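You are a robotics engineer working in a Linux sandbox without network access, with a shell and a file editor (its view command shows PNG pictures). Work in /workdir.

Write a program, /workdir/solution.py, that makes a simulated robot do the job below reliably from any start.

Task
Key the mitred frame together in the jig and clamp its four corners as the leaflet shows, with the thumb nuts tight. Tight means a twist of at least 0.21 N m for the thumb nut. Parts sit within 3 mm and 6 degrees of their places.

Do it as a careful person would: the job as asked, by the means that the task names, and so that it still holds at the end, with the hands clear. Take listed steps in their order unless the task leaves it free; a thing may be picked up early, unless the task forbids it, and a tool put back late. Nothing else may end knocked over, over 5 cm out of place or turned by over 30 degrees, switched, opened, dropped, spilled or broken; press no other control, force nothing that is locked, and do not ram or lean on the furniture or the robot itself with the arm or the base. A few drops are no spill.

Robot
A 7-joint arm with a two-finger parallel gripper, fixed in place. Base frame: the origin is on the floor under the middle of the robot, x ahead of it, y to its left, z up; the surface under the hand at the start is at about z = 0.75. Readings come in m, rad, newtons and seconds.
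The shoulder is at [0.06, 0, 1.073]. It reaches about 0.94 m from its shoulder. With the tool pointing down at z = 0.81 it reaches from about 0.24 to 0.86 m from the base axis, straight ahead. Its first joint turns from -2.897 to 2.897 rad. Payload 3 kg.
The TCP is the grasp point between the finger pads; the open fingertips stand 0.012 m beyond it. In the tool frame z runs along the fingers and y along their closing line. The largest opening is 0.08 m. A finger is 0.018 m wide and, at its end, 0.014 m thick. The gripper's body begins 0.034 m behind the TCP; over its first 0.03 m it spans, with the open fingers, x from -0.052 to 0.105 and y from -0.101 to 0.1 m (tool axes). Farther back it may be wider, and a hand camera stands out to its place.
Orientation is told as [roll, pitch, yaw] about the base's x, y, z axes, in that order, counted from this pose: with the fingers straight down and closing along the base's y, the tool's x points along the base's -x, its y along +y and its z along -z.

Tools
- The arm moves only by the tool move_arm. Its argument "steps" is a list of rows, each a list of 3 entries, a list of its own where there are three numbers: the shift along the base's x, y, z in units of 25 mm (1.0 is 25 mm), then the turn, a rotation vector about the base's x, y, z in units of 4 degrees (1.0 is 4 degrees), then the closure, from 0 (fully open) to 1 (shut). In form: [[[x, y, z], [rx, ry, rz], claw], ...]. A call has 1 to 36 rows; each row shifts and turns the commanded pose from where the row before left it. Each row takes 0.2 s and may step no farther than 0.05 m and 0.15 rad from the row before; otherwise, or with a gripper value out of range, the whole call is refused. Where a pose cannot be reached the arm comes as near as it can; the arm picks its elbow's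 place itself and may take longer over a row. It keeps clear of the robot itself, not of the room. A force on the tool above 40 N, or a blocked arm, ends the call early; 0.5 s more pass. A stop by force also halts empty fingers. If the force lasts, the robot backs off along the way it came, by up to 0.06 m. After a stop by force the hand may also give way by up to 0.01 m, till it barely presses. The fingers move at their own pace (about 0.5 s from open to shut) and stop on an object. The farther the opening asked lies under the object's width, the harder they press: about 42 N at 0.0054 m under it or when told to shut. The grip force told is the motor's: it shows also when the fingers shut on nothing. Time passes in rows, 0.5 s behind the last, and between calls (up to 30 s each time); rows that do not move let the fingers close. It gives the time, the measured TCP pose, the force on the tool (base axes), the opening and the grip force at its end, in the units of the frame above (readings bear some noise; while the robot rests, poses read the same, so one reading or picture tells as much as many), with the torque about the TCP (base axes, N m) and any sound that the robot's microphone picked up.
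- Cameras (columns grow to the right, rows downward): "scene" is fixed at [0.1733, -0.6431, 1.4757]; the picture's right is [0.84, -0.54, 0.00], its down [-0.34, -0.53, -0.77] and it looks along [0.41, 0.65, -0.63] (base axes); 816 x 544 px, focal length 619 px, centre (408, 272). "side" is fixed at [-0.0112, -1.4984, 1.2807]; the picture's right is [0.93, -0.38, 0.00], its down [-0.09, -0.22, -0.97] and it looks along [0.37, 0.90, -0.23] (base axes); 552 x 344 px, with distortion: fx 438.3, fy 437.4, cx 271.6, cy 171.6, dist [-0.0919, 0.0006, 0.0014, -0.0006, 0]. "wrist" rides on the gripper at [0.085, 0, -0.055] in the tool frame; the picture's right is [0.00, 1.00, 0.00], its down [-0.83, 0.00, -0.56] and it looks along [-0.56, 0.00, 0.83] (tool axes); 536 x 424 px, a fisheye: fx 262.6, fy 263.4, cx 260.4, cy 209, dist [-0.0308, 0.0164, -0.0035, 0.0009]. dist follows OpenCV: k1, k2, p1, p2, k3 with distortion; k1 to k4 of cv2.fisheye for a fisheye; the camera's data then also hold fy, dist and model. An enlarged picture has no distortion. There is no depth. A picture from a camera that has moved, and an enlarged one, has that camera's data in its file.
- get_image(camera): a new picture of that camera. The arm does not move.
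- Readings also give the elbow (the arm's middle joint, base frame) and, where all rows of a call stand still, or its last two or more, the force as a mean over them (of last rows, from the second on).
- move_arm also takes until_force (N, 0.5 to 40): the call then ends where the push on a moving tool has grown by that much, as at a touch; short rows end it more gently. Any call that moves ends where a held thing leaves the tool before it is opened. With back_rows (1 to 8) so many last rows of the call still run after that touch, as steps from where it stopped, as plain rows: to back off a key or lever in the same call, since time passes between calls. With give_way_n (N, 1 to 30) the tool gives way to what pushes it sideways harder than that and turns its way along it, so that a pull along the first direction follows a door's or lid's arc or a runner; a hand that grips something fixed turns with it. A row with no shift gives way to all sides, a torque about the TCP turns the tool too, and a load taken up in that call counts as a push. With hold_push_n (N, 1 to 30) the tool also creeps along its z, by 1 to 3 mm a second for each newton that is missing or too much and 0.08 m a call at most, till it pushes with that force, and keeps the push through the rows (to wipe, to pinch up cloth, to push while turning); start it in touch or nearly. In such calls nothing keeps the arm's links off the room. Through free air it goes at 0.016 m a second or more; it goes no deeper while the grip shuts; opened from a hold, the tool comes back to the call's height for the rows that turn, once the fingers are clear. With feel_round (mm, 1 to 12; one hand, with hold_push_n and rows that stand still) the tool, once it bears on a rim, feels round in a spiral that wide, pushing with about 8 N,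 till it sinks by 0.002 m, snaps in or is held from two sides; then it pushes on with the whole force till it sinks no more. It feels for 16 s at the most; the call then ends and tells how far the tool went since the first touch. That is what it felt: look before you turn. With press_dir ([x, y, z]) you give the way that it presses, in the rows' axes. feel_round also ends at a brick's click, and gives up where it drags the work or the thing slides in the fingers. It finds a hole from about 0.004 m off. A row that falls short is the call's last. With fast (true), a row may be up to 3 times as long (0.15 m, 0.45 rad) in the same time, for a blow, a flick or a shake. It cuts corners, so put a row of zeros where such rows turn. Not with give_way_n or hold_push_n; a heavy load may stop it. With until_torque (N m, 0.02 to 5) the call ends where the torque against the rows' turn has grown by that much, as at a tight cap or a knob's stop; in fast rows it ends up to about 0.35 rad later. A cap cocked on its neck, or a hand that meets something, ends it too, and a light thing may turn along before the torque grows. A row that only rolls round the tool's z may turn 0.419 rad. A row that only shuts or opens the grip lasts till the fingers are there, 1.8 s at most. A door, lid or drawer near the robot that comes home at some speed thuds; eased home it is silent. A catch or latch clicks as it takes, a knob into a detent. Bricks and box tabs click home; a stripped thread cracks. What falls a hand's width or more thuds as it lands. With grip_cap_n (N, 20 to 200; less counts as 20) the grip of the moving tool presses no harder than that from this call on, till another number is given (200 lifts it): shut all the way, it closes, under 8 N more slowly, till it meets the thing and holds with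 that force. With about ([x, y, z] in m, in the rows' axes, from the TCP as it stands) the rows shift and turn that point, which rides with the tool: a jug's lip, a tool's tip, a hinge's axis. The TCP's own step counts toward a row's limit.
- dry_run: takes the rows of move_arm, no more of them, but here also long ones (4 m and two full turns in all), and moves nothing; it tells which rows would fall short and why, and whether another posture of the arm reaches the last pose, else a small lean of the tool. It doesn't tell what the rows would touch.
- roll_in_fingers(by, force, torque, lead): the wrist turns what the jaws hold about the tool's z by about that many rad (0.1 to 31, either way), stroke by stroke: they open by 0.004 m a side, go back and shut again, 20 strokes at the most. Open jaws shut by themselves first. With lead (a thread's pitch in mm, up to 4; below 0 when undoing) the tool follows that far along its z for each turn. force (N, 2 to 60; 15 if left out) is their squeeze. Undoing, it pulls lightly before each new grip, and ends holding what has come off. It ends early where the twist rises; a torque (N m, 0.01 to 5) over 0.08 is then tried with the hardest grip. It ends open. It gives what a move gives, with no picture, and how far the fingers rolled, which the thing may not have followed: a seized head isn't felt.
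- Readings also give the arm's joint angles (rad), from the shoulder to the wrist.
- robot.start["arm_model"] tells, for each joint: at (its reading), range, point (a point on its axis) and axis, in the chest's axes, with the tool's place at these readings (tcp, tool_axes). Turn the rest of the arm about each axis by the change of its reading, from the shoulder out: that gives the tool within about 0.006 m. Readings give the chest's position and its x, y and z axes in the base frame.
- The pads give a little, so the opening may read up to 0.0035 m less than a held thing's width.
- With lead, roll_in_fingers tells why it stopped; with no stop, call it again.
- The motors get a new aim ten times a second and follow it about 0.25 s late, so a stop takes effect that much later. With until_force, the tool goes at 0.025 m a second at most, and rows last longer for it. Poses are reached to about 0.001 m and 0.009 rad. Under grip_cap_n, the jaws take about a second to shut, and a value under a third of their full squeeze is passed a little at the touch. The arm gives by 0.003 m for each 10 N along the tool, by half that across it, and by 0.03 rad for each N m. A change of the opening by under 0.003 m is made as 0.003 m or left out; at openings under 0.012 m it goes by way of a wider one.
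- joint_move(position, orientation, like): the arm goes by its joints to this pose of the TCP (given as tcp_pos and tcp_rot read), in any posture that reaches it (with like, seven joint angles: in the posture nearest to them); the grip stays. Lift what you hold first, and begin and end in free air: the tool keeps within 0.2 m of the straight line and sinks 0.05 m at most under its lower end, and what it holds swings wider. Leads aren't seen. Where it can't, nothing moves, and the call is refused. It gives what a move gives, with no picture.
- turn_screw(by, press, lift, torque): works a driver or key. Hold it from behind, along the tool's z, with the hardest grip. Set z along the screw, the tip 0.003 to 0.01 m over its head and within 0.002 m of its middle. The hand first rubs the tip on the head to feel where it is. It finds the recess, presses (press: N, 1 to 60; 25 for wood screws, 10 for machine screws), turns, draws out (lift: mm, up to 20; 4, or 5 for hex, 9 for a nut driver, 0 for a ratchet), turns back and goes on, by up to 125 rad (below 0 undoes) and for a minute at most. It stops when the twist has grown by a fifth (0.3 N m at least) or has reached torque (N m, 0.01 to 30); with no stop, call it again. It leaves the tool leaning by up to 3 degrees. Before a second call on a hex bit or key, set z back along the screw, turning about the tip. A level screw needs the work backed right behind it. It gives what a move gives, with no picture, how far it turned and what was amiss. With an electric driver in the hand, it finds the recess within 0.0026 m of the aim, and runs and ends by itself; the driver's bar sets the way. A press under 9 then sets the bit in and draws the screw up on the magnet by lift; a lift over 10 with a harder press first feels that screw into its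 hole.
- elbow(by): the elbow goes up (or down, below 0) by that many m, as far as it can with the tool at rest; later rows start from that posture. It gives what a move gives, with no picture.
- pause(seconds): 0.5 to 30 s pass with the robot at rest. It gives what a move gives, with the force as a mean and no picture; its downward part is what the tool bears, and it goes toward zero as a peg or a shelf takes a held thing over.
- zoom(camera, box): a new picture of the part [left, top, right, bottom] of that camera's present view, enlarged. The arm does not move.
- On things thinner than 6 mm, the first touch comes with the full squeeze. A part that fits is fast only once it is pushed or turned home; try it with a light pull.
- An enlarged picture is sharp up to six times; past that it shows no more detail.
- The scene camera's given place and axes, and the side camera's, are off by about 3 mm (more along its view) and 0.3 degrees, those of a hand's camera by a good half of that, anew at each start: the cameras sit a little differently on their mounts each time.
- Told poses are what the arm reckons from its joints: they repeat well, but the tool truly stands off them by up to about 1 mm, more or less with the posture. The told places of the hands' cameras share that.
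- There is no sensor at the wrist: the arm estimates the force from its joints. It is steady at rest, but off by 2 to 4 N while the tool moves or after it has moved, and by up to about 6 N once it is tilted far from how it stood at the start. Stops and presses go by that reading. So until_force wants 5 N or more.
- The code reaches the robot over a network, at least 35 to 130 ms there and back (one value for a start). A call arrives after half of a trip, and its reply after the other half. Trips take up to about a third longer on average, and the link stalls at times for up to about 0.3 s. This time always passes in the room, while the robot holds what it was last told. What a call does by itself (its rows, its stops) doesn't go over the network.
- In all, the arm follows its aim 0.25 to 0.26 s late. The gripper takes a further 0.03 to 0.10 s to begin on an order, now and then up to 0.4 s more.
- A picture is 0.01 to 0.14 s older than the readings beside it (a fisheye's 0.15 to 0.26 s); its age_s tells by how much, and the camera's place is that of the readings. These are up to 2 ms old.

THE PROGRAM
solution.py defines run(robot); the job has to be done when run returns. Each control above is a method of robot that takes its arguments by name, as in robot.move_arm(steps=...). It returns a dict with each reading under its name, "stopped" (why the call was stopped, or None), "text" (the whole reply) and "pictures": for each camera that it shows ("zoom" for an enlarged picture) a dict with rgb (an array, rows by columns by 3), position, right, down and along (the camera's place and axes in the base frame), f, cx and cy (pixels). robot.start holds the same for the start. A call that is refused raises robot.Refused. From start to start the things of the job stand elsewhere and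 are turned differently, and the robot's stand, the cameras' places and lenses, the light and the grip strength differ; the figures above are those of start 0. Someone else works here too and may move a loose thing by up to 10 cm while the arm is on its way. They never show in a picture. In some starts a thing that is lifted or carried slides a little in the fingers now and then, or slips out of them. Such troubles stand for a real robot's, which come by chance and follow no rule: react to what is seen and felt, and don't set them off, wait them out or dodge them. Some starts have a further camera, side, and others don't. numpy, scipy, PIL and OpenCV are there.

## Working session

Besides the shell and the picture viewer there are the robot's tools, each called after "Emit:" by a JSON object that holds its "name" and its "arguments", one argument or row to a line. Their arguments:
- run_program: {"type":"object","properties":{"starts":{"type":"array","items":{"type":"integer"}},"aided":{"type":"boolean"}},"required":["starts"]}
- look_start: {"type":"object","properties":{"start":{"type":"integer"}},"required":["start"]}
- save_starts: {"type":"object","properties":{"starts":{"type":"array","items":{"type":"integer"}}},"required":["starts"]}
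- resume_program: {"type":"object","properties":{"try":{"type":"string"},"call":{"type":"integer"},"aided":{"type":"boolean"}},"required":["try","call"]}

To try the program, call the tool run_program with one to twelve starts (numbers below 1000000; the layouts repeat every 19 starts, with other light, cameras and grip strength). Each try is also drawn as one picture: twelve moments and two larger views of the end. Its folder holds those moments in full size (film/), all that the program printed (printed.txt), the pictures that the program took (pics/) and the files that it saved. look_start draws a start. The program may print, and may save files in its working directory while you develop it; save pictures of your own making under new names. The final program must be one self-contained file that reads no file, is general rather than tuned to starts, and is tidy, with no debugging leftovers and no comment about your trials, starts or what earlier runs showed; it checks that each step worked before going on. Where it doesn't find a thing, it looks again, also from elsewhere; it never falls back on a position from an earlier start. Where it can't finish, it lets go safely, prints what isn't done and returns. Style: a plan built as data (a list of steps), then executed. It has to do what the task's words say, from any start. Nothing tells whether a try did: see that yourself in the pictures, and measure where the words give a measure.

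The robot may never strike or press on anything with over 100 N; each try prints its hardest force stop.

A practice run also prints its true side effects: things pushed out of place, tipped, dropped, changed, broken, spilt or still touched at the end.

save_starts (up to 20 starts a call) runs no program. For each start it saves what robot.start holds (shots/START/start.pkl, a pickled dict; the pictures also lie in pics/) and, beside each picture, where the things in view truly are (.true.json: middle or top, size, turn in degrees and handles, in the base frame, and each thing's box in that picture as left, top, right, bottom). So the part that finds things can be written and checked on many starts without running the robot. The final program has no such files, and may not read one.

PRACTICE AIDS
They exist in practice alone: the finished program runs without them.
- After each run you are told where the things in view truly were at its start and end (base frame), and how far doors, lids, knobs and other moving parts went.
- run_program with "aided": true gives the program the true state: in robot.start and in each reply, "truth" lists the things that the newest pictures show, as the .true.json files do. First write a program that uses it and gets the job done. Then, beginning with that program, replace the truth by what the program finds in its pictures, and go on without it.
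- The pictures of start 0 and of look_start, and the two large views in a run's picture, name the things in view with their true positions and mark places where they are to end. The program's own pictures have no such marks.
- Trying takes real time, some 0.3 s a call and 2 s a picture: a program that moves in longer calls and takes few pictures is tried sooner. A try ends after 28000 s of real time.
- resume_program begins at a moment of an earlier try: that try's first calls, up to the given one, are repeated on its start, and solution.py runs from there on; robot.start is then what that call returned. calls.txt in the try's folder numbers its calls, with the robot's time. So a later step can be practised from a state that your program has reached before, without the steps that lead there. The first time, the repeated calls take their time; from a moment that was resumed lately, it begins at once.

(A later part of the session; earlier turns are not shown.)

Emit:
{"name": "run_program", "arguments": {
  "starts": [0]
}}

```text
start 0: the program ran to its end; ended at 595 s after 371 calls; force stops 0; side effects: none; picture: runs/012_start0/film.png
truly, at the start (base frame, m): long mitred moulding middle [0.689, 0.378, 0.759], turned -178.0 degrees; short mitred moulding middle [0.673, 0.509, 0.759], turned -1.0 degrees; long mitred moulding middle [0.53, 0.446, 0.759], turned 0.0 degrees; short mitred moulding middle [0.542, 0.643, 0.759], turned -60.0 degrees; butterfly key middle [0.785, -0.172, 0.764], turned -18.0 degrees; corner hold-down middle [0.466, 0.051, 0.765], turned 53.0 degrees; butterfly key middle [0.694, -0.059, 0.764], turned -19.0 degrees; corner hold-down middle [0.632, -0.181, 0.765], turned -99.0 degrees; butterfly key middle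 [0.617, -0.291, 0.764], turned 16.0 degrees; corner hold-down middle [0.825, -0.299, 0.765], turned 36.0 degrees; butterfly key middle [0.566, -0.36, 0.764], turned -126.0 degrees; corner hold-down middle [0.365, -0.149, 0.765], turned 28.0 degrees; thumb nut middle [0.689, -0.278, 0.759], turned 9.0 degrees; thumb nut middle [0.714, -0.143, 0.759], turned 171.0 degrees; thumb nut middle [0.545, -0.077, 0.759], turned 111.0 degrees; thumb nut middle [0.476, -0.19, 0.759], turned 15.0 degrees
truly, at the end (base frame, m): long mitred moulding middle [0.752, 0.359, 0.759], turned -177.0 degrees; short mitred moulding middle [0.664, 0.252, 0.777], turned 180.0 degrees; long mitred moulding middle [0.593, 0.15, 0.777], turned -90.0 degrees; short mitred moulding middle [0.665, 0.048, 0.777], turned 0.0 degrees; butterfly key middle [0.737, 0.251, 0.782], turned -45.0 degrees; corner hold-down middle [0.566, 0.279, 0.783], turned -45.0 degrees; butterfly key middle [0.737, 0.049, 0.782], turned 45.0 degrees; corner hold-down middle [0.764, 0.28, 0.783], turned -134.0 degrees; butterfly key middle [0.592, 0.252, 0.782], turned -135.0 degrees; corner hold-down middle [0.566, 0.021, 0.783], turned 45.0 degrees; butterfly key middle [0.593, 0.047, 0.782], turned -45.0 degrees; corner hold-down middle [0.764, 0.021, 0.783], turned 135.0 degrees; thumb nut middle [0.689, -0.278, 0.759], turned 9.0 degrees; thumb nut middle [0.771, 0.286, 0.807], turned -160.0 degrees; thumb nut middle [0.545, -0.077, 0.759], turned 111.0 degrees; thumb nut middle [0.476, -0.19, 0.759], turned 15.0 degrees
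  53.4 survey [2, 2, 4, 4, 4] jig [0.6637,0.1498]
  61.4 SETBACK far long moulding the long moulding is not where it was
```

```bash
cd /workdir/runs/012_start0; grep -v -e patch -e still -e sight -e pin log.txt | sed 's/ moulding//; s/butterfly //; s/joint angles.*chest axes: \[\[[^]]*\], \[[^]]*\], \[[^]]*\]\]//' | awk '/miss/{m=m" "$3; next}{if(m!="")print "     miss"m; m=""; print}' | cut -c1-600
```

```text
   0.0 jig 0.894 [0.6651,0.1478,0.768] -0.004
  21.8 cal [0.6637,0.1498,0.768] -0.002 [1.63,0.42,1.48] 0.877
  53.4 survey [2, 2, 4, 4, 4] jig [0.6637,0.1498]
  53.4 checkpoint 46 real 48.780
  61.4 gone long [0.6882,0.3783,0.759]
  61.4 SETBACK far long the long moulding is not where it was
  61.4 checkpoint 48 real 52.184
  71.6 picked long w 35.400 open 48.000 err [-0.6795,0.1391,0.0146] [-0.2, -0.2, 1.9]
     miss 1.237 0.770 0.803 1.206 0.971 1.414 1.140 0.933
  88.9  lowered near long -0.041 [0.4, 0.9, -1.0] True
  91.6  check near long jig 0.93 part 0.77 [0.72 0.13 -0.00|-0.0 0.0 -1.6]
  91.6 checkpoint 77 real 76.238
 103.2 picked short w 35.200 open 48.000 err [-0.3668,0.1602,-0.0941] [-0.6, -0.9, 0.2]
     miss 0.978 1.419 0.879 0.627 0.621 0.794 0.542
 122.2  lowered left short -0.750 [-0.6, 0.8, -0.6] True
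 124.9  check left short jig 0.87 part 0.82 [-0.62 -0.16 0.00|-0.0 -0.0 -3.6]
 124.9 checkpoint 104 real 101.005
 136.2 picked short w 35.200 open 48.000 err [-0.5213,0.0102,-0.5828] [-1.8, 1.5, 1.5]
     miss 3.063 1.148 0.584 1.433 0.877 0.574 0.338
 152.9  lowered right short -0.173 [-0.5, 0.3, -0.1] True
 155.6  check right short jig 0.67 part 0.76 [0.06 0.44 0.00|0.0 0.0 -3.4]
 155.6 checkpoint 131 real 123.545
 167.8 picked key w 23.500 open 36.000 err [0.3797,-0.4278,-0.3117] [-0.1, 1.4, 0.4]
     miss 1.092 0.208
 177.4  lowered far left key -0.146 [0.5, 1.3, 1.1] True
 180.4  check far left key jig 0.61 part 0.78 [0.67 0.32 0.00|0.0 0.0 -0.9]
 180.4 checkpoint 152 real 143.024
 191.1 picked key w 23.500 open 36.000 err [0.8005,-0.5338,0.1836] [-0.2, -0.1, 1.3]
     miss 1.609 0.245
 199.3  lowered far right key -0.159 [1.4, -1.6, 1.8] True
 201.9  check far right key jig 0.62 part 0.82 [0.57 0.49 0.00|0.0 -0.0 -8.3]
 201.9 checkpoint 173 real 162.072
 216.7 picked key w 23.500 open 36.000 err [0.2051,0.4358,-0.3637] [0.8, 1.4, -0.5]
     miss 1.849 0.431 0.381 0.623 0.854 0.401
 235.5  lowered near left key 0.651 [0.9, -0.7, 1.2] True
 238.2  check near left key jig 0.61 part 0.83 [0.12 -0.64 -0.00|0.0 -0.0 0.2]
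 238.2 checkpoint 205 real 192.894
 251.4 picked key w 23.500 open 36.000 err [0.7425,-0.0444,-0.0984] [0.4, 0.7, -0.2]
     miss 0.103
 258.6  lowered near right key -0.041 [0.2, 1.8, -1.4] True
 261.3  check near right key jig 0.72 part 0.85 [-0.08 0.16 -0.00|-0.0 -0.0 -13.7]
 261.3 checkpoint 221 real 208.273
 272.1 picked hold-down w 39.700 open 52.000 err [0.0264,-0.2235,-0.1474] [0.0, -1.7, 0.4]
     miss 2.145 0.708 0.393
 283.1  lowered far left hold-down 20.000 [-0.9, 0.0, 0.6] True
 286.6  felt far left hold-down -0.200 0]] stopped in row 2: it sank and bears again, or is held from two sides; the commanded pose is now the measured one
 289.7  check far left hold-down jig 0.69 part 0.89 [-2.32 -0.26 0.00|0.0 -0.0 14.3]
 289.7 checkpoint 245 real 237.181
 302.0 picked hold-down w 39.700 open 52.000 err [0.1501,-0.0674,0.3238] [-0.1, 0.3, 2.6]
     miss 1.010 0.356
 313.1  lowered far right hold-down -0.634 [0.0, 1.8, 4.6] False
 316.2  check far right hold-down jig 0.81 part 0.90 [-0.41 0.06 0.00|0.0 0.0 0.5]
 316.2 checkpoint 264 real 258.158
 329.7 picked hold-down w 39.800 open 52.000 err [0.0365,-1.017,0.3964] [0.7, -0.7, 0.9]
     miss 0.873 0.671 0.695 0.888 0.210
 345.7  lowered near left hold-down 19.518 [-1.5, 0.8, 0.5] True
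 350.4  felt near left hold-down -0.282 0.0, 1.0]] stopped in row 2: it sank and bears again, or is held from two sides; the commanded pose is now the measured one
 353.4  check near left hold-down jig 0.69 part 0.88 [0.16 0.48 0.00|-0.0 0.0 -0.9]
 353.4 checkpoint 295 real 295.293
 368.0 picked hold-down w 58.600 open 75.600 err [0.7897,0.4919,0.1862] [-0.9, 0.2, 0.4]
 373.2 put down hold-down [0.61,-0.2102,0.75] 0.200
 387.0 picked hold-down w 39.800 open 52.000 err [0.5143,0.1745,0.3476] [0.8, 0.7, 0.1]
     miss 1.002 0.701 0.633 0.521
 400.5  lowered near right hold-down 0.059 [0.6, 0.6, 0.7] True
 403.4  check near right hold-down jig 0.70 part 0.94 [0.45 0.53 -0.00|0.0 -0.0 -4.0]
 403.4 checkpoint 333 real 335.057
 413.9 picked thumb nut w 27.200 open 40.000 err [0.2602,-0.1447,0.0218] [-0.9, 2.1, 1.1]
     miss 1.890 0.650 0.749 0.772 0.669 0.372
 429.4  lowered far left thumb nut 7.298 [1.2, 2.6, -1.5] True
 492.0  roll 3.991 time_s: 492.0 tcp_pos: [0.7704, 0.2861, 0.819] tcp_rot: [0.005, -0.003, -1.497] contact_force: [0.6, 0.7, -0.9] mean force: [0.61, 0.8, -0.92] wrist_torque: [-0.09, 0.19, 0.13] gripper_width: 0.0426 gripper_force: 0.0  fingers rolled: 17.977 strokes: 7
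 553.6  roll 0.327 time_s: 553.6 tcp_pos: [0.7706, 0.2857, 0.8152] tcp_rot: [-0.016, -0.005, -1.513] contact_force: [-0.8, 0.3, -0.5] mean force: [-0.81, 0.38, -0.64] wrist_torque: [-0.13, 0.03, 0.07] gripper_width: 0.0426 gripper_force: 0.1  fingers rolled: 15.708 strokes: 6
 588.4  roll -1.232 time_s: 588.4 tcp_pos: [0.7707, 0.2855, 0.8138] tcp_rot: [0.007, 0.018, 1.424] contact_force: [-0.3, 1.1, -1.0] mean force: [-0.35, 1.16, -1.0] wrist_torque: [-0.33, -0.05, 0.08] gripper_width: 0.0426 gripper_force: 0.0  fingers rolled: 4.102 strokes: 4 stopped: the twist at the wrist rose to the torque asked for
```

```bash
cd /workdir && ls && wc -l src/* dev/* && cat src/a_geom.py src/b_parts.py
```

```text
dev
pics
runs
shots
solution.py
src
start0
viz
    195 src/a_geom.py
    160 src/b_parts.py
    304 src/c_vision.py
    125 src/d_arm.py
    190 src/e_bench.py
    126 src/f_grips.py
    204 src/g_worker.py
      0 dev/__pycache__
     61 dev/basic.py
     21 dev/bench_id.py
      9 dev/build.py
     35 dev/common.py
     35 dev/dims.py
     67 dev/hooks.py
     40 dev/m1.py
     28 dev/m2.py
     31 dev/m3.py
     41 dev/m4.py
     15 dev/mont.py
     38 dev/off.py
      2 dev/py
   1371 dev/sol.py
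     20 dev/tail_collect.py
     26 dev/tail_exp.py
     16 dev/tail_survey.py
     13 dev/tail_try.py
     89 dev/v0.py
     69 dev/v1.py
   3331 totalwc: dev/__pycache__: Is a directory
```

```bash
cd /workdir && cat src/c_vision.py src/d_arm.py
```

```text
# --------------------------------------------------------------------------- pictures

class View:
    """A picture and the camera that took it; the pose's axes are right, down and along."""

    def __init__(self, rgb, pose, focal, centre, fisheye=None, hand=None, opening=FULL_OPENING):
        self.rgb, self.pose, self.fisheye = rgb, pose, fisheye
        self.focal, self.centre = np.array(focal, float), np.array(centre, float)
        self.size = np.array(rgb.shape[1::-1])
        self.hand, self.opening = hand, opening
        self.blur = float(np.clip(0.6 + focal[0] / 3000, 0.7, 1.3))

    @property
    def eye(self):
        return self.pose[:3, 3]

    @cached_property
    def smooth(self):
        return cv2.GaussianBlur(self.rgb.astype(np.float32), (0, 0), self.blur)

    @cached_property
    def grain(self):
        """The usual size of a slope in the picture where there is no edge."""
        return max(0.3, float(np.percentile(np.linalg.norm(np.diff(self.smooth[::5], axis=1), axis=2), 40)))

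    @cached_property
    def fingers(self):
        return hand_shape(self.opening)

    def project(self, points):
        local = (np.asarray(points) - self.eye) @ self.pose[:3, :3]
        if self.fisheye is None:
            return local[..., :2] / np.maximum(local[..., 2:], 1e-4) * self.focal + self.centre
        off_axis = np.linalg.norm(local[..., :2], axis=-1, keepdims=True) + 1e-12
        angle = np.arctan2(off_axis, local[..., 2:]).clip(0, 1.6)
        bent = angle * np.polyval([*self.fisheye[::-1], 1], angle ** 2)
        return local[..., :2] / off_axis * bent * self.focal + self.centre

    def motion(self, points):
        """The points' pixels, and how these move (2 by 3) as the points do."""
        pixels = self.project(points)
        return pixels, np.stack([self.project(points + step) - pixels for step in np.eye(3) * 1e-5], -1) / 1e-5

    def scale(self, point):
        """Pixels to the metre at a point."""
        return float(np.sqrt(np.prod(np.linalg.svd(self.motion(np.array([point]))[1][0], compute_uv=False))))

    def covers(self, points):
        pixels = self.project(points)
        inside = ((pixels > 4) & (pixels < self.size - 4)).all(-1)
        if self.fisheye is not None:
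            inside &= np.linalg.norm((pixels - self.centre) / self.focal, axis=-1) < 1.0
        return inside

    def shows(self, points, hiders=()):
        """Which points are in the picture, with neither the hand nor a hider (shape, pose) before them."""
        seen = self.covers(points)
        for shape, pose in [*hiders, (self.fingers, self.hand)]:
            back = inverse(pose)
            seen[seen] = ~shape.hides(carry(back, points[seen]), carry(back, self.eye))
        return seen

    def edges(self, shape, pose, hiders=(), most=500, creases=True):
        """The body's edge points that show, their directions, and which of them are on its outline."""
        points, directions, outline = shape.seen_from(carry(inverse(pose), self.eye))
        points = carry(pose, points)
        keep = np.flatnonzero(self.shows(points, hiders) & (outline | creases))
        keep = keep[np.linspace(0, len(keep) - 1, min(most, len(keep))).astype(int)]
        return points[keep], directions[keep] @ pose[:3, :3].T, outline[keep]


def sample(image, pixels):
    pixels = (pixels - 0.5).astype(np.float32)
    return cv2.remap(image, pixels[..., 0], pixels[..., 1], cv2.INTER_LINEAR, borderMode=cv2.BORDER_REPLICATE)


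def across(motion, directions):
    """Unit vectors of the picture, along and across edges of these directions."""
    along = unit(np.einsum("nij,nj->ni", motion, directions) + 1e-12)
    return along, along[:, ::-1] * [1, -1]


# --------------------------------------------------------------------------- fitting shapes to pictures

@dataclass
class Marks:
    """Edge points of a model, each with how far along its normal the picture has that edge."""
    points: np.ndarray
    normals: np.ndarray
    offsets: np.ndarray     # NaN where no edge was found
    pixel: np.ndarray       # the size of a pixel there
    outline: np.ndarray

    def levers(self, pivot):
        """How the offsets change as the body shifts and turns in the pivot's axes."""
        axes = pivot[:3, :3]
        return np.c_[self.normals @ axes, np.cross(self.points - pivot[:3, 3], self.normals) @ axes]

    @staticmethod
    def joined(several):
        return Marks(*(np.concatenate(column) for column in zip(*(vars(marks).values() for marks in several))))


def find_edges(view, points, directions, outline, reach):
    """Looks across each edge, as far as reach, for the picture's edge."""
    if not len(points):
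        return Marks(points, points, np.zeros(0), np.zeros(0), outline)
    pixels, motion = view.motion(points)
    along, normal = across(motion, directions)
    gain = np.einsum("ni,nij->nj", normal, motion)
    pixel = 1 / np.linalg.norm(gain, axis=1)
    limit = np.clip(reach / pixel, 2.0, 40.0)[:, None]
    steps, asides = span(limit.max() + 4, 0.5), span(4.5, 1.5) * view.blur
    line = pixels[:, None] + normal[:, None] * steps[:, None]
    strips = np.array([sample(view.smooth, line + along[:, None] * aside) for aside in asides])
    profile, askew = strips.mean(0), np.linalg.norm(np.tensordot(asides / (asides @ asides), strips, 1), axis=2)
    slope = np.linalg.norm(profile[:, 2:] - profile[:, :-2], axis=2)
    before, here, after, steps = slope[:, 5:-7], slope[:, 6:-6], slope[:, 7:-5], steps[7:-7]
    clearness = here - np.minimum(slope[:, :-12], slope[:, 12:]) - 2 * askew[:, 7:-7]
    peaks = (here >= before) & (here > after) & (clearness > 1.4 * view.grain) & (abs(steps) <= limit)
    merit = peaks * np.sqrt(abs(clearness)) * np.exp(-0.7 * (steps / limit) ** 2)
    best = (np.arange(len(points)), merit.argmax(1))
    finer = 0.25 * (before[best] - after[best]) / np.minimum(before[best] - 2 * here[best] + after[best], -1e-6)
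    offsets = np.where(merit[best] > 0, (steps[best[1]] + finer) * pixel, np.nan)
    return Marks(points, gain * pixel[:, None], offsets, pixel, outline)


def settle_on(marks, levers, spread, so_far, reach):
    """The small move that lays the marks on their edges; it sets outliers aside and heeds the spread."""
    found = np.isfinite(marks.offsets)
    levers, offsets, pixel = levers[found] * spread, marks.offsets[found], marks.pixel[found]
    trust = np.where(marks.outline[found], 1, 0.3) / (0.4 * pixel + 0.05 * MM) ** 2 / 8
    so_far = so_far / np.maximum(spread, 1e-12)
    step = np.zeros(len(spread))
    for tolerance in np.geomspace(reach, max(reach / 4, 0.3 * MM), 6):
        weights = trust / (1 + ((offsets - levers @ step) / np.maximum(tolerance, 0.7 * pixel)) ** 2) ** 2
        normal = levers.T @ (levers * weights[:, None]) + np.eye(len(spread))
        step = np.linalg.solve(normal, levers.T @ (weights * offsets) - so_far)
    return step * spread


def nudge(pivot, move):
    """The motion, in the base frame, of a shift and a turn that are given in the pivot's axes."""
    return pivot @ frame(move[:3], turn(move[3:])) @ inverse(pivot)


def leeway(x=0, y=0, z=0, roll=0, pitch=0, yaw=0):
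    """How far a pose may be off, from mm and degrees."""
    return np.array([x * MM, y * MM, z * MM, roll * DEG, pitch * DEG, yaw * DEG])


def mark_bodies(views, bodies, hiders, reach, creases):
    return Marks.joined([find_edges(view, *view.edges(*body, [*hiders, *bodies[:i], *bodies[i + 1:]],
                                                      creases=creases), reach)
                         for view in views for i, body in enumerate(bodies)])


def support_of(views, bodies, hiders=()):
    """The share of the bodies' outline that the pictures confirm."""
    marks = mark_bodies(views, bodies, hiders, 0.8 * MM, False)
    close = abs(marks.offsets) < np.maximum(0.35 * MM, 0.9 * marks.pixel)
    return close.sum() / max(len(close), 25)


def fit(views, bodies, pivot, spread, hiders=(), reach=2 * MM):
    """The motion that lays the bodies (shape, pose), moved as one, on the pictures, and its support."""
    move = np.zeros(6)
    for reach in [*np.geomspace(reach, 0.6 * MM, 4), 0.5 * MM]:
        moved = [(shape, nudge(pivot, move) @ pose) for shape, pose in bodies]
        marks = mark_bodies(views, moved, hiders, reach, reach < 0.7 * MM)
        move += settle_on(marks, marks.levers(shifted(pivot, pivot[:3, :3] @ move[:3])), spread, move, reach)
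    motion = nudge(pivot, move)
    return motion, support_of(views, [(shape, motion @ pose) for shape, pose in bodies], hiders)


def edge_field(image, blur, floor):
    """For each pixel, twice the bearing of the edge there, as a vector that is the longer the clearer it is."""
    image = cv2.GaussianBlur(image.astype(np.float32), (0, 0), max(0.6, blur / 2))
    dy, dx = (slope.reshape(*image.shape[:2], -1) for slope in np.gradient(image, axis=(0, 1)))
    xx, yy, xy = (dx * dx).sum(2), (dy * dy).sum(2), (dx * dy).sum(2)
    strength = xx + yy + (floor / max(1.0, blur)) ** 2
    return cv2.GaussianBlur(np.dstack([(xx - yy) / strength, 2 * xy / strength]), (0, 0), max(0.5, blur / 2))


def scan(view, edges, shape, poses, shifts, hiders=(), best=3):
    """Tries each pose at each shift against an edge field; gives the best poses, each at its best shift."""
    found = []
    for pose in poses:
        points, directions, _ = view.edges(shape, pose, hiders, most=90, creases=False)
        if len(points) < 15:
            continue
        x, y = across(view.motion(points)[1], directions)[1].T
        there = sample(edges, view.project(points + shifts[:, None]))
        scores = np.einsum("snk,nk->s", there, np.c_[x * x - y * y, 2 * x * y]) / len(points)
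        found.append((scores.max(), shifted(pose, shifts[scores.argmax()])))
    return [pose for _, pose in sorted(found, key=lambda entry: -entry[0])[:best]]


def fit_lying(views, shape, pose, hiders=(), reach=2 * MM):
    """Fits a body that keeps its height and lies as it does; gives (support, pose)."""
    pivot = frame(carry(pose, shape.middle))
    motion, support = fit(views, [(shape, pose)], pivot, leeway(5, 5, yaw=10), hiders, reach)
    return support, motion @ pose


def spun(shape, pose, angle):
    """The pose turned about the upright through the body's middle."""
    return nudge(frame(carry(pose, shape.middle)), leeway(yaw=angle / DEG)) @ pose


def search_lying(view, shape, pose, shifts, swing, step, hiders=()):
    """Looks for a body at these shifts from a pose and within a swing of it; gives (support, pose)."""
    edges = edge_field(view.rgb, step * view.scale(carry(pose, shape.middle)), 6 * view.grain)
    poses = [spun(shape, pose, angle) for angle in span(swing, 1.6 * step / shape.radius)]
    fits = [fit_lying([view], shape, guess, hiders, step) for guess in scan(view, edges, shape, poses, shifts, hiders)]
    return max(fits, key=lambda entry: entry[0], default=(0.0, pose))


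def square(half, step):
    return grid(span(half, step), span(half, step), [0])


def calibrate(views, jig):
    """The jig's pose and the hand camera's error, from pictures of the jig taken at several yaws."""
    spread = np.r_[leeway(10, 10, 0.3, 0.05, 0.05, 5), leeway(2, 2, 2, 0.2, 0.2, 0.2)]
    told, move = [view.pose for view in views], np.zeros(12)
    for reach in [*np.geomspace(5 * MM, 0.6 * MM, 6), 0.6 * MM]:
        pose, error = nudge(jig, move[:6]) @ jig, frame(move[6:9], turn(move[9:]))
        for view, camera in zip(views, told):
            view.pose = camera @ error
        marks = [mark_bodies([view], [(JIG, pose)], [(STUDS, pose)], reach, False) for view in views]
        levers = np.vstack([np.c_[seen.levers(pose), -seen.levers(view.pose)] for seen, view in zip(marks, views)])
        move += settle_on(Marks.joined(marks), levers, spread, move, reach)
    return pose, error


# --------------------------------------------------------------------------- the table from above

class TopView(View):
    """A picture redrawn as if its camera looked straight down, with maps of the colours of the job."""
    CELL = 2 * MM

    def __init__(self, view, table_colour=None, reach=0.42):
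        cells = int(2 * reach / self.CELL)
        depth = view.eye[2] - TABLE - 15 * MM
        ahead = view.pose[:3, 2] * [1, 1, 0] * 0.15
        middle = np.array([*view.eye[:2], TABLE + 15 * MM]) + ahead
        offsets = (np.arange(cells) + 0.5 - cells / 2) * self.CELL
        self.ground = middle + np.dstack([*np.meshgrid(offsets, -offsets), np.zeros((cells, cells))])
        super().__init__(sample(view.rgb, view.project(self.ground)), frame(view.eye, np.diag([1.0, -1.0, -1.0])),
                         [depth / self.CELL] * 2, cells / 2 - ahead[:2] * [1, -1] / self.CELL,
                         hand=view.hand, opening=view.opening)
        self.source = view
        coarse = self.ground[2::4, 2::4]
        shown = view.shows(coarse.reshape(-1, 3)).reshape(coarse.shape[:2]).astype(np.uint8)
        self.valid = cv2.resize(cv2.erode(shown, np.ones((3, 3))), (cells, cells), interpolation=cv2.INTER_NEAREST) > 0
        self.logs = np.log(self.smooth + 8)
        self.table_colour = self.usual_colour() if table_colour is None else table_colour
        self.colours = self.sort_colours()

    def covers(self, points):
        return super().covers(points) & self.source.covers(points)

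    def usual_colour(self):
        usual = self.valid & (self.logs[..., 0] - self.logs[..., 2] < 0.42)
        usual &= self.logs.mean(2) < np.percentile(self.logs.mean(2)[usual], 30) + 0.35
        return np.median(self.logs[usual], 0)

    def sort_colours(self):
        """Each colour is judged against the table's own, which takes out the camera's cast."""
        logs = self.logs - self.table_colour
        light, redness, yellowness = logs.mean(2), logs[..., 0] - logs[..., 1], logs[..., 1] - logs[..., 2]
        colours = {"red": (redness > 0.42) & (yellowness < 0.45 * redness),
                   "orange": (redness > 0.17) & (yellowness > 0.22) & (yellowness > 0.6 * redness),
                   "green": redness < -0.2,
                   "white": (light > 0.42) & (abs(redness) < 0.2) & (yellowness < 0.14)}
        levels = np.clip(light * 60 + 128, 0, 255).astype(np.uint8)
        plain = self.valid & (light < 0.4) & ~colours["red"] & ~colours["orange"]
        around = cv2.medianBlur(np.where(plain, levels, 128).astype(np.uint8), 35)
        colours["dark"] = (levels < around - 15.0) & ~colours["red"] & ~colours["orange"]
        return {name: mask & self.valid for name, mask in colours.items()}

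    def on_level(self, cells, z):
        """Where the rays through these cells meet a level."""
        return self.eye + (self.ground[cells] - self.eye) * (self.eye[2] - z) / (self.eye[2] - self.ground[0, 0, 2])

    def footprint(self, shape, pose, margin=0.0):
        """The cells that a body covers in the picture."""
        mask = np.zeros(self.valid.shape, np.uint8)
        for prism in shape.solids:
            corners = [(*corner, z) for corner in prism.outline for z in (prism.low, prism.high)]
            pixels = self.project(carry(pose, corners)).clip(-5000, 5000)
            cv2.fillConvexPoly(mask, cv2.convexHull(pixels.astype(np.int32)), 1)
        size = 2 * int(margin / self.CELL) + 1
        return cv2.dilate(mask, cv2.getStructuringElement(cv2.MORPH_ELLIPSE, (size, size))) > 0

    def patches(self, mask, least):
        """The connected patches of a mask that have at least this area, each as a mask, the largest first."""
        mask = cv2.morphologyEx(mask.astype(np.uint8), cv2.MORPH_OPEN, np.ones((3, 3)))
        count, labels, stats, _ = cv2.connectedComponentsWithStats(mask)
        areas = stats[:, cv2.CC_STAT_AREA] * self.CELL ** 2
        return [labels == k for k in sorted(range(1, count), key=lambda k: -areas[k]) if areas[k] >= least]


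# --------------------------------------------------------------------------- the arm

SHOULDER = np.array([0.06, 0.0, 1.073])
ROLL_RANGE = (-108 * DEG, 198 * DEG)    # the hand's yaw, counted from the bearing of its place
STILL = [0.0, 0.0, 0.0]


def hand_pose(place, yaw, lean=STILL):
    """Fingers down, turned by yaw and then leant by a level rotation vector."""
    return frame(place, turn(lean) @ turn((0, 0, yaw)) @ FINGERS_DOWN)


def bearing(place):
    return np.arctan2(place[1] - SHOULDER[1], place[0] - SHOULDER[0])


def yaw_and_lean(hand):
    """The inverse of hand_pose, with the yaw that the wrist's range has."""
    axis = np.cross(-UP, hand[:3, 2])
    lean = axis / max(np.linalg.norm(axis), 1e-9) * np.arccos(np.clip(-hand[2, 2], -1, 1))
    middle = bearing(hand[:3, 3]) + np.mean(ROLL_RANGE)
    return middle + wrap(yaw_of(turn(-lean) @ hand[:3, :3] @ FINGERS_DOWN) - middle), lean


def reach_left(hand):
    """By how much the arm could still stretch with the hand there; below 0 it cannot take that pose."""
    flange = hand[:3, 3] - 0.207 * hand[:3, 2] - SHOULDER
    along = flange @ hand[:3, 2]
    wrist = np.hypot(along, np.sqrt(flange @ flange - along ** 2) - 0.088)
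    roll = yaw_and_lean(hand)[0] - bearing(hand[:3, 3])
    return min(0.719 - wrist, wrist - 0.24) if ROLL_RANGE[0] <= roll <= ROLL_RANGE[1] else -1.0


def between(start, goal, stride=0.04, swing=0.13, ease=True):
    """The poses of a straight move, the goal included, on which the wrist stays in its range."""
    (yaw_a, lean_a), (yaw_b, lean_b) = yaw_and_lean(start), yaw_and_lean(goal)
    way = goal[:3, 3] - start[:3, 3]
    turned = np.hypot(yaw_b - yaw_a, np.linalg.norm(lean_b - lean_a))
    count = max(1, int(np.ceil(max(np.linalg.norm(way) / stride, turned / swing) - 1e-6)))
    weights = np.r_[0.4, np.ones(count - 1), 0.6] if ease and count > 1 else np.ones(count)
    return [hand_pose(start[:3, 3] + way * share, yaw_a + (yaw_b - yaw_a) * share, lean_a + (lean_b - lean_a) * share)
            for share in np.cumsum(weights) / weights.sum()]


class Arm:
    """The robot's controls, with all poses in the frame in which its hand camera is told."""

    def __init__(self, robot):
        self.robot, self.reading = robot, robot.start
        self.lens = robot.start["pictures"]["wrist"]
        self.camera_error = np.eye(4)   # the camera's true pose, from its told one
        self.offset = np.zeros(3)       # the hand's place as its camera tells it, from the TCP's reading
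        self.goal = self.hand           # where the rows have sent the hand; each picture sets it right
        self.closure = 0.0

    @property
    def hand(self):
        axes = Rotation.from_euler("xyz", self.reading["tcp_rot"]).as_matrix()
        return frame(self.reading["tcp_pos"] + self.offset, axes @ FINGERS_DOWN)

    @property
    def opening(self):
        return self.reading["gripper_width"]

    def call(self, control, **arguments):
        """Runs a control that leaves the hand wherever it ends."""
        self.reading = control(**arguments)
        self.goal = self.hand

    def run(self, poses, rest=0, **options):
        """Goes through the poses, a row for each; tells whether it got to the end."""
        poses = [self.goal, *poses]
        rows = [[((b[:3, 3] - a[:3, 3]) / 0.025).tolist(), (turn_between(a, b) / (4 * DEG)).tolist(), self.closure]
                for a, b in zip(poses, poses[1:])] + [[STILL, STILL, self.closure]] * rest
        for first in range(0, len(rows), 36):
            self.call(self.robot.move_arm, steps=rows[first:first + 36], **options)
            if self.reading["stopped"]:
                return False
        self.goal = poses[-1]
        return True

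    def move(self, *goals):
        """Goes straight from goal to goal and comes to rest; tells whether it got to the end."""
        return self.run([pose for a, b in zip([self.goal, *goals], goals) for pose in between(a, b)], rest=2)

    def feel_to(self, goal, force=6.0):
        """A slow move that ends at a touch; tells whether it got to the goal untouched."""
        return self.run(between(self.goal, goal, 4 * MM, ease=False), until_force=force)

    def set_opening(self, opening):
        self.closure = float(np.clip(1 - opening / FULL_OPENING, 0, 1))

    def grip(self, opening):
        self.set_opening(opening)
        self.run([], rest=1)

    def rest(self, seconds=0.5):
        self.reading = self.robot.pause(seconds=seconds)

    def view_from(self, picture):
        told = frame(picture["position"], np.array([picture["right"], picture["down"], picture["along"]]).T)
        told[:3, :3] = Rotation.from_matrix(told[:3, :3]).as_matrix()
        hand = self.goal = told @ inverse(MOUNT)
        self.offset = hand[:3, 3] - self.reading["tcp_pos"]
        return View(picture["rgb"], told @ self.camera_error, (picture["f"], picture.get("fy", picture["f"])),
                    (picture["cx"], picture["cy"]), picture["dist"] if picture.get("model") == "fisheye" else None,
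                    hand, self.opening)

    def look(self):
        return self.view_from(self.robot.get_image(camera="wrist")["pictures"]["wrist"])

    def zoom(self, points, margin=5 * MM):
        """An enlarged picture of the points and a margin round them, as far as the camera has them in view."""
        lens = self.lens
        whole = View(lens["rgb"], self.hand @ MOUNT @ self.camera_error, (lens["f"], lens["fy"]),
                     (lens["cx"], lens["cy"]), lens["dist"])
        points = np.reshape(points, (-1, 3))
        pixels = whole.project((points[:, None] + np.vstack([np.eye(3), -np.eye(3)]) * margin).reshape(-1, 3))
        low, high = (np.clip(end, [40, 0], whole.size - [40, 30]) for end in (pixels.min(0), pixels.max(0)))
        half = np.clip((high - low).max() / 2, 32, 170)
        middle = np.clip((low + high) / 2, half, whole.size - half)
        window = [int(value) for value in (*(middle - half), *(middle + half))]
        return self.view_from(self.robot.zoom(camera="wrist", box=window)["pictures"]["zoom"])
```

```bash
cd /workdir && cat src/e_bench.py src/f_grips.py
```

```text
# --------------------------------------------------------------------------- what is known of the table

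class Bench:
    """The jig, the leaflet, the parts that lie about and the parts that are fitted."""

    def __init__(self):
        self.jig = self.leaflet = None
        self.loose = []
        self.fitted = {}        # for each filled slot, its part's pose in the jig's axes

    def assembly(self, but=None):
        return [(slot.kind.shape, self.jig @ pose) for slot, pose in self.fitted.items() if slot is not but]

    def bodies(self, but=None):
        """Everything on the table as (shape, pose), save one loose part or one slot's part."""
        fixed = [(shape, self.jig) for shape in (JIG, STUDS, JIG_PLATE)] if self.jig is not None else []
        fixed += [(LEAFLET, self.leaflet)] if self.leaflet is not None else []
        return fixed + self.assembly(but) + [part.body for part in self.loose if part is not but]

    def hiders(self, point, eye, but=None):
        """The bodies that may stand between the eye and what is round a point."""
        way = unit(eye - point)
        return [(shape, pose) for shape, pose in self.bodies(but) if shape not in (JIG, LEAFLET)
                and np.linalg.norm(np.cross(carry(pose, shape.middle) - point, way)) < shape.radius + 0.06]

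    def obstacles(self, but=None):
        return np.vstack([np.zeros((0, 3))] + [carry(pose, shape.bulk) for shape, pose in self.bodies(but)])

    def on_table(self, points):
        x, y, _ = np.moveaxis(points, -1, 0)
        return (x > 0.215) & (x < 1.07) & (abs(y - self.jig[1, 3]) < 0.615)

    def level_at(self, point):
        """How high the table or the jig's plate is there."""
        over_plate = (abs(carry(inverse(self.jig), point)[:2]) < JIG_PLATE.extents[:2, 1]).all()
        return self.jig[2, 3] if over_plate else self.jig[2, 3] - PLATE


def gap(obstacles, pose, boxes):
    """The least distance from the obstacles to boxes whose extents are given in the pose's axes."""
    local = carry(inverse(pose), obstacles)
    local = local[((local > boxes[..., 0].min(0) - 0.03) & (local < boxes[..., 1].max(0) + 0.03)).all(1), None]
    outside = np.maximum(boxes[..., 0] - local, local - boxes[..., 1]).clip(0)
    return float(np.sqrt((outside ** 2).sum(2).min(initial=0.03 ** 2)))


def lowest(pose, boxes):
    return pose[2, 3] + (boxes * pose[2, :3, None]).min(2).sum(1).min()


def find_leaflet(top, jig):
    """The leaflet's pose, from the near edge of the white sheet behind the jig; None if it does not show."""
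    white = top.colours["white"] & ~top.footprint(JIG_PLATE, jig, 6 * MM) & (top.ground[..., 0] > jig[0, 3])
    sheet = np.any([np.zeros_like(white), *top.patches(white, 0.002)], 0)
    rows = np.flatnonzero(sheet.any(1))
    if len(rows) < 100:
        return None
    foot = top.on_level((rows, sheet[rows].argmax(1)), LEAFLET_FOOT)

    def along_line(yaw):
        local = carry(flat(0, 0, 0, -yaw), foot)
        near = abs(local[:, :1] - local[:, 0]) < 2.5 * MM
        return local[near[near.sum(1).argmax()]]

    yaw = max(span(0.5, 0.008), key=lambda yaw: len(along_line(yaw)))
    line = along_line(yaw)
    guess = flat(0, 0, 0, yaw) @ frame((line.min(0) + line.max(0)) / 2) @ LEAFLET_LEAN
    support, pose = fit_lying([top.source], LEAFLET, guess, [(JIG_PLATE, jig)], 12 * MM)
    return pose if support > 0.5 else None


def recognise(view, top, patch, colour, bench):
    """The part that best explains a patch of colour and an enlarged view of it, if one does."""
    middle = top.ground[patch].mean(0)
    depth = (cv2.distanceTransform(patch.astype(np.uint8), cv2.DIST_L2, 5)
             - cv2.distanceTransform((~patch).astype(np.uint8), cv2.DIST_L2, 5)) * top.CELL
    hiders = bench.hiders(middle, view.eye)
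    found = []
    for kind in (kind for kind in KINDS if kind.colour == colour):
        every = 2 if kind.shape.radius > 0.05 else 1
        spots = top.ground[::every, ::every][depth[::every, ::every] > min(kind.core, depth.max() / 2)]
        if len(spots):
            guess = frame([*(middle - kind.shape.middle)[:2], bench.level_at(middle)])
            support, pose = search_lying(view, kind.shape, guess, spots - middle, kind.period / 2,
                                         every * top.CELL, hiders)
            filled = top.colours[colour][top.footprint(kind.shape, pose)].mean()
            log('  patch', colour, middle, patch.sum(), kind.name, support, filled)  #dev
            DEV.setdefault('cands', []).append((kind, pose, support, filled))  #dev
            if support > 0.55 and filled > (0.35 if colour == "dark" else 0.8):
                found.append(Part(kind, pose, support))
    best = max(found, key=lambda part: part.support * part.kind.shape.radius ** 0.5, default=None)
    if best: snap(view, [best.body], 'id_%.2f' % best.support, hiders)  #dev
    return best


class Eyes:
    """Keeps the bench up to date with the hand's camera."""

    def __init__(self, arm, bench):
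        self.arm, self.bench = arm, bench
        self.table_colour = TopView(arm.view_from(arm.lens)).table_colour

    def from_above(self):
        return TopView(self.arm.look(), self.table_colour)

    def spot_jig(self):
        """The jig's rough pose, from its green pad; None if it does not show."""
        top = self.from_above()
        for patch in top.patches(top.colours["green"], 0.008):
            guess = flat(*top.on_level(patch, TABLE + PLATE + FENCE).mean(0)[:2], TABLE + PLATE)
            support, pose = search_lying(top.source, JIG, guess, square(0.03, 3 * MM), np.pi / 2, 3 * MM)
            log('jig', support, pose[:3, 3], yaw_of(pose))  #dev
            if support > 0.5:
                return pose
        return None

    def take_stock(self, near=0.5):
        """Checks the loose parts that are in view and no farther than near, and adds those that are new."""
        bench, top = self.bench, self.from_above()
        if bench.leaflet is None:
            bench.leaflet = find_leaflet(top, bench.jig)
        for part in list(bench.loose):
            if np.linalg.norm(part.middle - top.eye) < near and not self.still_there(part, top):
                log('gone', part.kind.name, part.middle)  #dev
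                bench.loose.remove(part)
        unexplained = bench.on_table(top.ground) & (np.linalg.norm(top.ground - top.eye, axis=2) < near + 0.06)
        for shape, pose in bench.bodies():
            if shape is not JIG_PLATE:
                unexplained &= ~top.footprint(shape, pose, 4 * MM)
        for colour, least in (("orange", 30e-4), ("red", 8e-4), ("dark", 2.4e-4)):
            waiting = top.patches(top.colours[colour] & unexplained, least)
            while waiting:
                patch = waiting.pop(0)
                part = self.identify(top, patch, colour, near)
                if part:
                    bench.loose.append(part)
                    unexplained &= ~top.footprint(*part.body, 4 * MM)
                    if (patch & ~unexplained).any():
                        waiting += top.patches(patch & unexplained, least)

    def still_there(self, part, top):
        """Whether the picture leaves it possible that the part lies where it did."""
        hiders = self.bench.hiders(part.middle, top.eye, part)
        shape, pose = part.body
        if len(top.source.edges(shape, pose, hiders, creases=False)[0]) < 0.7 * shape.seen_from(
                carry(inverse(pose), top.eye))[2].sum():
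            return True
        support, pose = fit_lying([top.source], shape, pose, hiders, 3 * MM)
        log('  still', part.kind.name, support, np.linalg.norm(pose[:3, 3] - part.pose[:3, 3]) * 1e3, quiet=True)  #dev
        return support > 0.5 and np.linalg.norm(pose[:3, 3] - part.pose[:3, 3]) < 5 * MM

    def identify(self, top, patch, colour, near):
        """The part that a patch of colour shows, found in an enlarged picture; None if it shows none."""
        middle = top.ground[patch].mean(0)
        cut_off = cv2.dilate(patch.astype(np.uint8), np.ones((5, 5))) & ~top.valid
        thin = not cv2.erode(patch.astype(np.uint8), np.ones((5, 5))).any()
        if np.linalg.norm(middle - top.eye) > near or cut_off.sum() > 5 or thin:
            return None
        view = self.arm.zoom(top.ground[patch], 15 * MM)
        dump('id', top.source, top.table_colour, patch, colour, view, self.bench)  #dev
        return recognise(view, top, patch, colour, self.bench)

    def pin_down(self, part):
        """Measures a loose part in an enlarged picture; tells whether it is there."""
        shape, pose = part.body
        view = self.arm.zoom(carry(pose, shape.corners), 8 * MM) if shape.radius < 0.05 else self.arm.look()
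        hiders = self.bench.hiders(part.middle, view.eye, part)
        part.support, part.pose = search_lying(view, shape, pose, square(4 * MM, MM), 3 * DEG, MM, hiders)
        log('pin', part.kind.name, part.support, mv(part.pose @ inverse(pose), pose))  #dev
        snap(view, [part.body], 'pin', hiders)  #dev
        if part.support < 0.5:
            self.bench.loose.remove(part)
        return part in self.bench.loose

    def check(self, slot):
        """Measures a fitted part against the jig."""
        bench, shape = self.bench, slot.kind.shape
        pose = bench.jig @ bench.fitted[slot]
        views = [self.arm.look()]
        if shape.radius < 0.05:
            views.append(self.arm.zoom(carry(pose, shape.corners), 25 * MM))
        others = [(JIG, bench.jig), *bench.assembly(but=slot)]
        shift, seen = fit(views, others, pose, leeway(1.5, 1.5, 0.4, 0.03, 0.03, 0.3), [(shape, pose), (STUDS, bench.jig)])
        hiders = [(body, shift @ at) for body, at in [*others, (STUDS, bench.jig)]]
        support, found = fit_lying(views, shape, shift @ pose, hiders)
        bench.fitted[slot] = inverse(shift @ bench.jig) @ found
        log(' check', slot.name, 'jig %.2f' % seen, 'part %.2f' % support, mv(found @ inverse(shift @ pose), shift @ pose))  #dev
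        snap(views[-1], [(shape, found), *hiders[:-1]], 'check', hiders[-1:])  #dev


# --------------------------------------------------------------------------- choosing grips and ways

@dataclass
class Grip:
    part: Part
    hold: np.ndarray    # the hand's pose in the part's axes
    width: float
    merit: float
    opening: float = FULL_OPENING

    @property
    def hand(self):
        return self.part.pose @ self.hold


def likes(kind, pose):
    """All poses in which a part of that kind looks as it does in this one."""
    return [pose @ flat(0, 0, 0, k * kind.period) for k in range(round(2 * np.pi / kind.period))]


def ease_of(hand):
    """Below 0 where the arm cannot take the pose; up to 1 where it has room to spare."""
    roll = yaw_and_lean(hand)[0] - bearing(hand[:3, 3])
    return min(reach_left(hand) / 0.02, (roll - ROLL_RANGE[0]) / 0.5, (ROLL_RANGE[1] - roll) / 0.5, 1.0)


def working_grips(part):
    """The upright grips with which a part can be fitted."""
    kind = part.kind
    turns = np.arange(0, 2 * np.pi - 1e-6, min(kind.period, np.pi))
    return [Grip(part, hand_pose(kind.grip_at, kind.closing - np.pi / 2 + angle) @ frame((slide * MM, 0, 0)),
                 kind.width, -0.04 * rank)
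            for angle in turns for rank, slide in enumerate(kind.slides)]


def rough_grips(part, level):
    """Grips that are good enough to carry a part elsewhere: leaning ones, and ones that close askew."""
    shape, grips = part.kind.shape, []
    corners = carry(part.pose, shape.corners) - part.middle
    square_on = yaw_of(part.pose) + part.kind.closing - np.pi / 2
    for angle in np.arange(24) * 15 * DEG:
        askew = abs(wrap(angle, min(part.kind.period, np.pi / 2)))
        width = np.ptp(corners @ hand_pose(STILL, square_on + angle)[:3, 1])
        if width > FULL_OPENING - 12 * MM:
            continue
        for lean, slide in itertools.product(span(50 * DEG, 10 * DEG), part.kind.slides):
            hand = hand_pose(part.middle, square_on + angle) @ frame((slide * MM, 0, 0), turn((0, lean, 0)))
            hand = raised(hand, level + 3.5 * MM - lowest(hand, hand_boxes(width)))
            hand = raised(hand, max(0, part.middle[2] - hand[2, 3]))
            bite = part.middle[2] + corners[:, 2].max() - lowest(hand, np.array(finger_boxes(width)))
            if bite > 9 * MM:
                grips.append(Grip(part, inverse(part.pose) @ hand, width, -1.5 * askew - 0.5 * abs(lean) - abs(slide) / 200))
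    return grips


def best_grip(grips, obstacles, also=lambda grip: 1.0):
    """The best grip that the arm can take without touching anything; also() rates what it is good for."""
    best, best_merit = None, -np.inf
    for grip in sorted(grips, key=lambda grip: -grip.merit):
        ease = ease_of(grip.hand)
        if grip.merit + 2 <= best_merit or ease < 0.1:
            continue
        room, grip.opening = max((min(gap(obstacles, grip.hand, hand_boxes(opening)), (opening - grip.width) / 2), opening)
                                 for opening in grip.width + np.array([5, 8, 12]) * MM)
        use = also(grip) if room > 1.2 * MM else -1
        merit = grip.merit + min(room / (5 * MM), 1) + (ease + use) / 2
        if use > 0 and merit > best_merit:
            best, best_merit = grip, merit
    if best is not None:
        best.merit = best_merit
    return best


def best_place(kind, place, hold, obstacles):
    """Of a place's likes the one that suits the hold best, as (ease, pose); the ease is below 0 if none does."""
    boxes = hand_boxes(kind.width + 8 * MM)
    rated = sorted(((ease_of(pose @ hold), pose) for pose in likes(kind, place)), key=lambda entry: -entry[0])
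    return next(((ease, pose) for ease, pose in rated if gap(obstacles, pose @ hold, boxes) > 0.5 * MM), (-1, place))


def free_spot(bench, kind, hold, near):
    """An upright pose for a held part, near a pose of the hand but with room round it; None if there is none."""
    obstacles = bench.obstacles()
    spots = grid(np.arange(0.34, 0.7, 0.03), bench.jig[1, 3] + span(0.48, 0.03), [bench.jig[2, 3] - PLATE])
    spots = spots[np.linalg.norm(spots - SHOULDER, axis=1) < 0.72]
    room = cKDTree(obstacles[:, :2]).query(spots[:, :2])[0] - min(kind.shape.radius, 0.06)
    order = np.argsort(np.linalg.norm(spots - near[:3, 3], axis=1) - 10 * np.minimum(room, 0.045))
    yaw = yaw_of(near @ inverse(hold)) - bearing(near[:3, 3])
    for spot, swing in itertools.product(spots[order[:40]], sorted(span(np.pi, 20 * DEG), key=abs)):
        pose = flat(*spot, yaw + bearing(spot) + swing)
        if (ease_of(pose @ hold) > 0.8 and gap(obstacles, pose @ hold, hand_boxes(FULL_OPENING)) > 6 * MM
                and gap(obstacles, pose, kind.shape.extents[None]) > 0.022):
            return pose
    return None


def at_height(hand, z):
    return raised(hand, max(0, z - hand[2, 3]))


def drawn_in(hand):
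    """The pose moved towards the robot, clear of the leaflet."""
    return shifted(hand, [min(0, 0.66 - hand[0, 3]), 0, 0])


def plan_way(start, goal, loads, obstacles):
    """Waypoints up, across and down, on the lowest clear way. loads: (pose in the hand's axes, boxes)."""
    def room(way):
        poses = [pose for a, b in zip(way, way[1:]) for pose in between(a, b, 0.015, 0.12, ease=False)]
        if min(reach_left(pose) for pose in poses) < 0:
            return -1
        return min(gap(obstacles, pose @ at, boxes) for pose in poses for at, boxes in loads)

    hang = max(end[2, 3] - lowest(end @ at, boxes) for end in (start, goal) for at, boxes in loads)
    ways = []
    for floor in (0.052, 0.08, 0.11):
        up, over = (at_height(end, TABLE + floor + hang) for end in (start, goal))
        for detour in ([], [drawn_in(up)], [drawn_in(over)], [drawn_in(up), drawn_in(over)]):
            way = [up, *detour, over]
            ways.append((room(way), way + [goal]))
            if ways[-1][0] > 13 * MM:
                return ways[-1][1]
    log('tight way', max(w[0] for w in ways), quiet=False)  #dev
    return max(ways, key=lambda entry: entry[0])[1]
```

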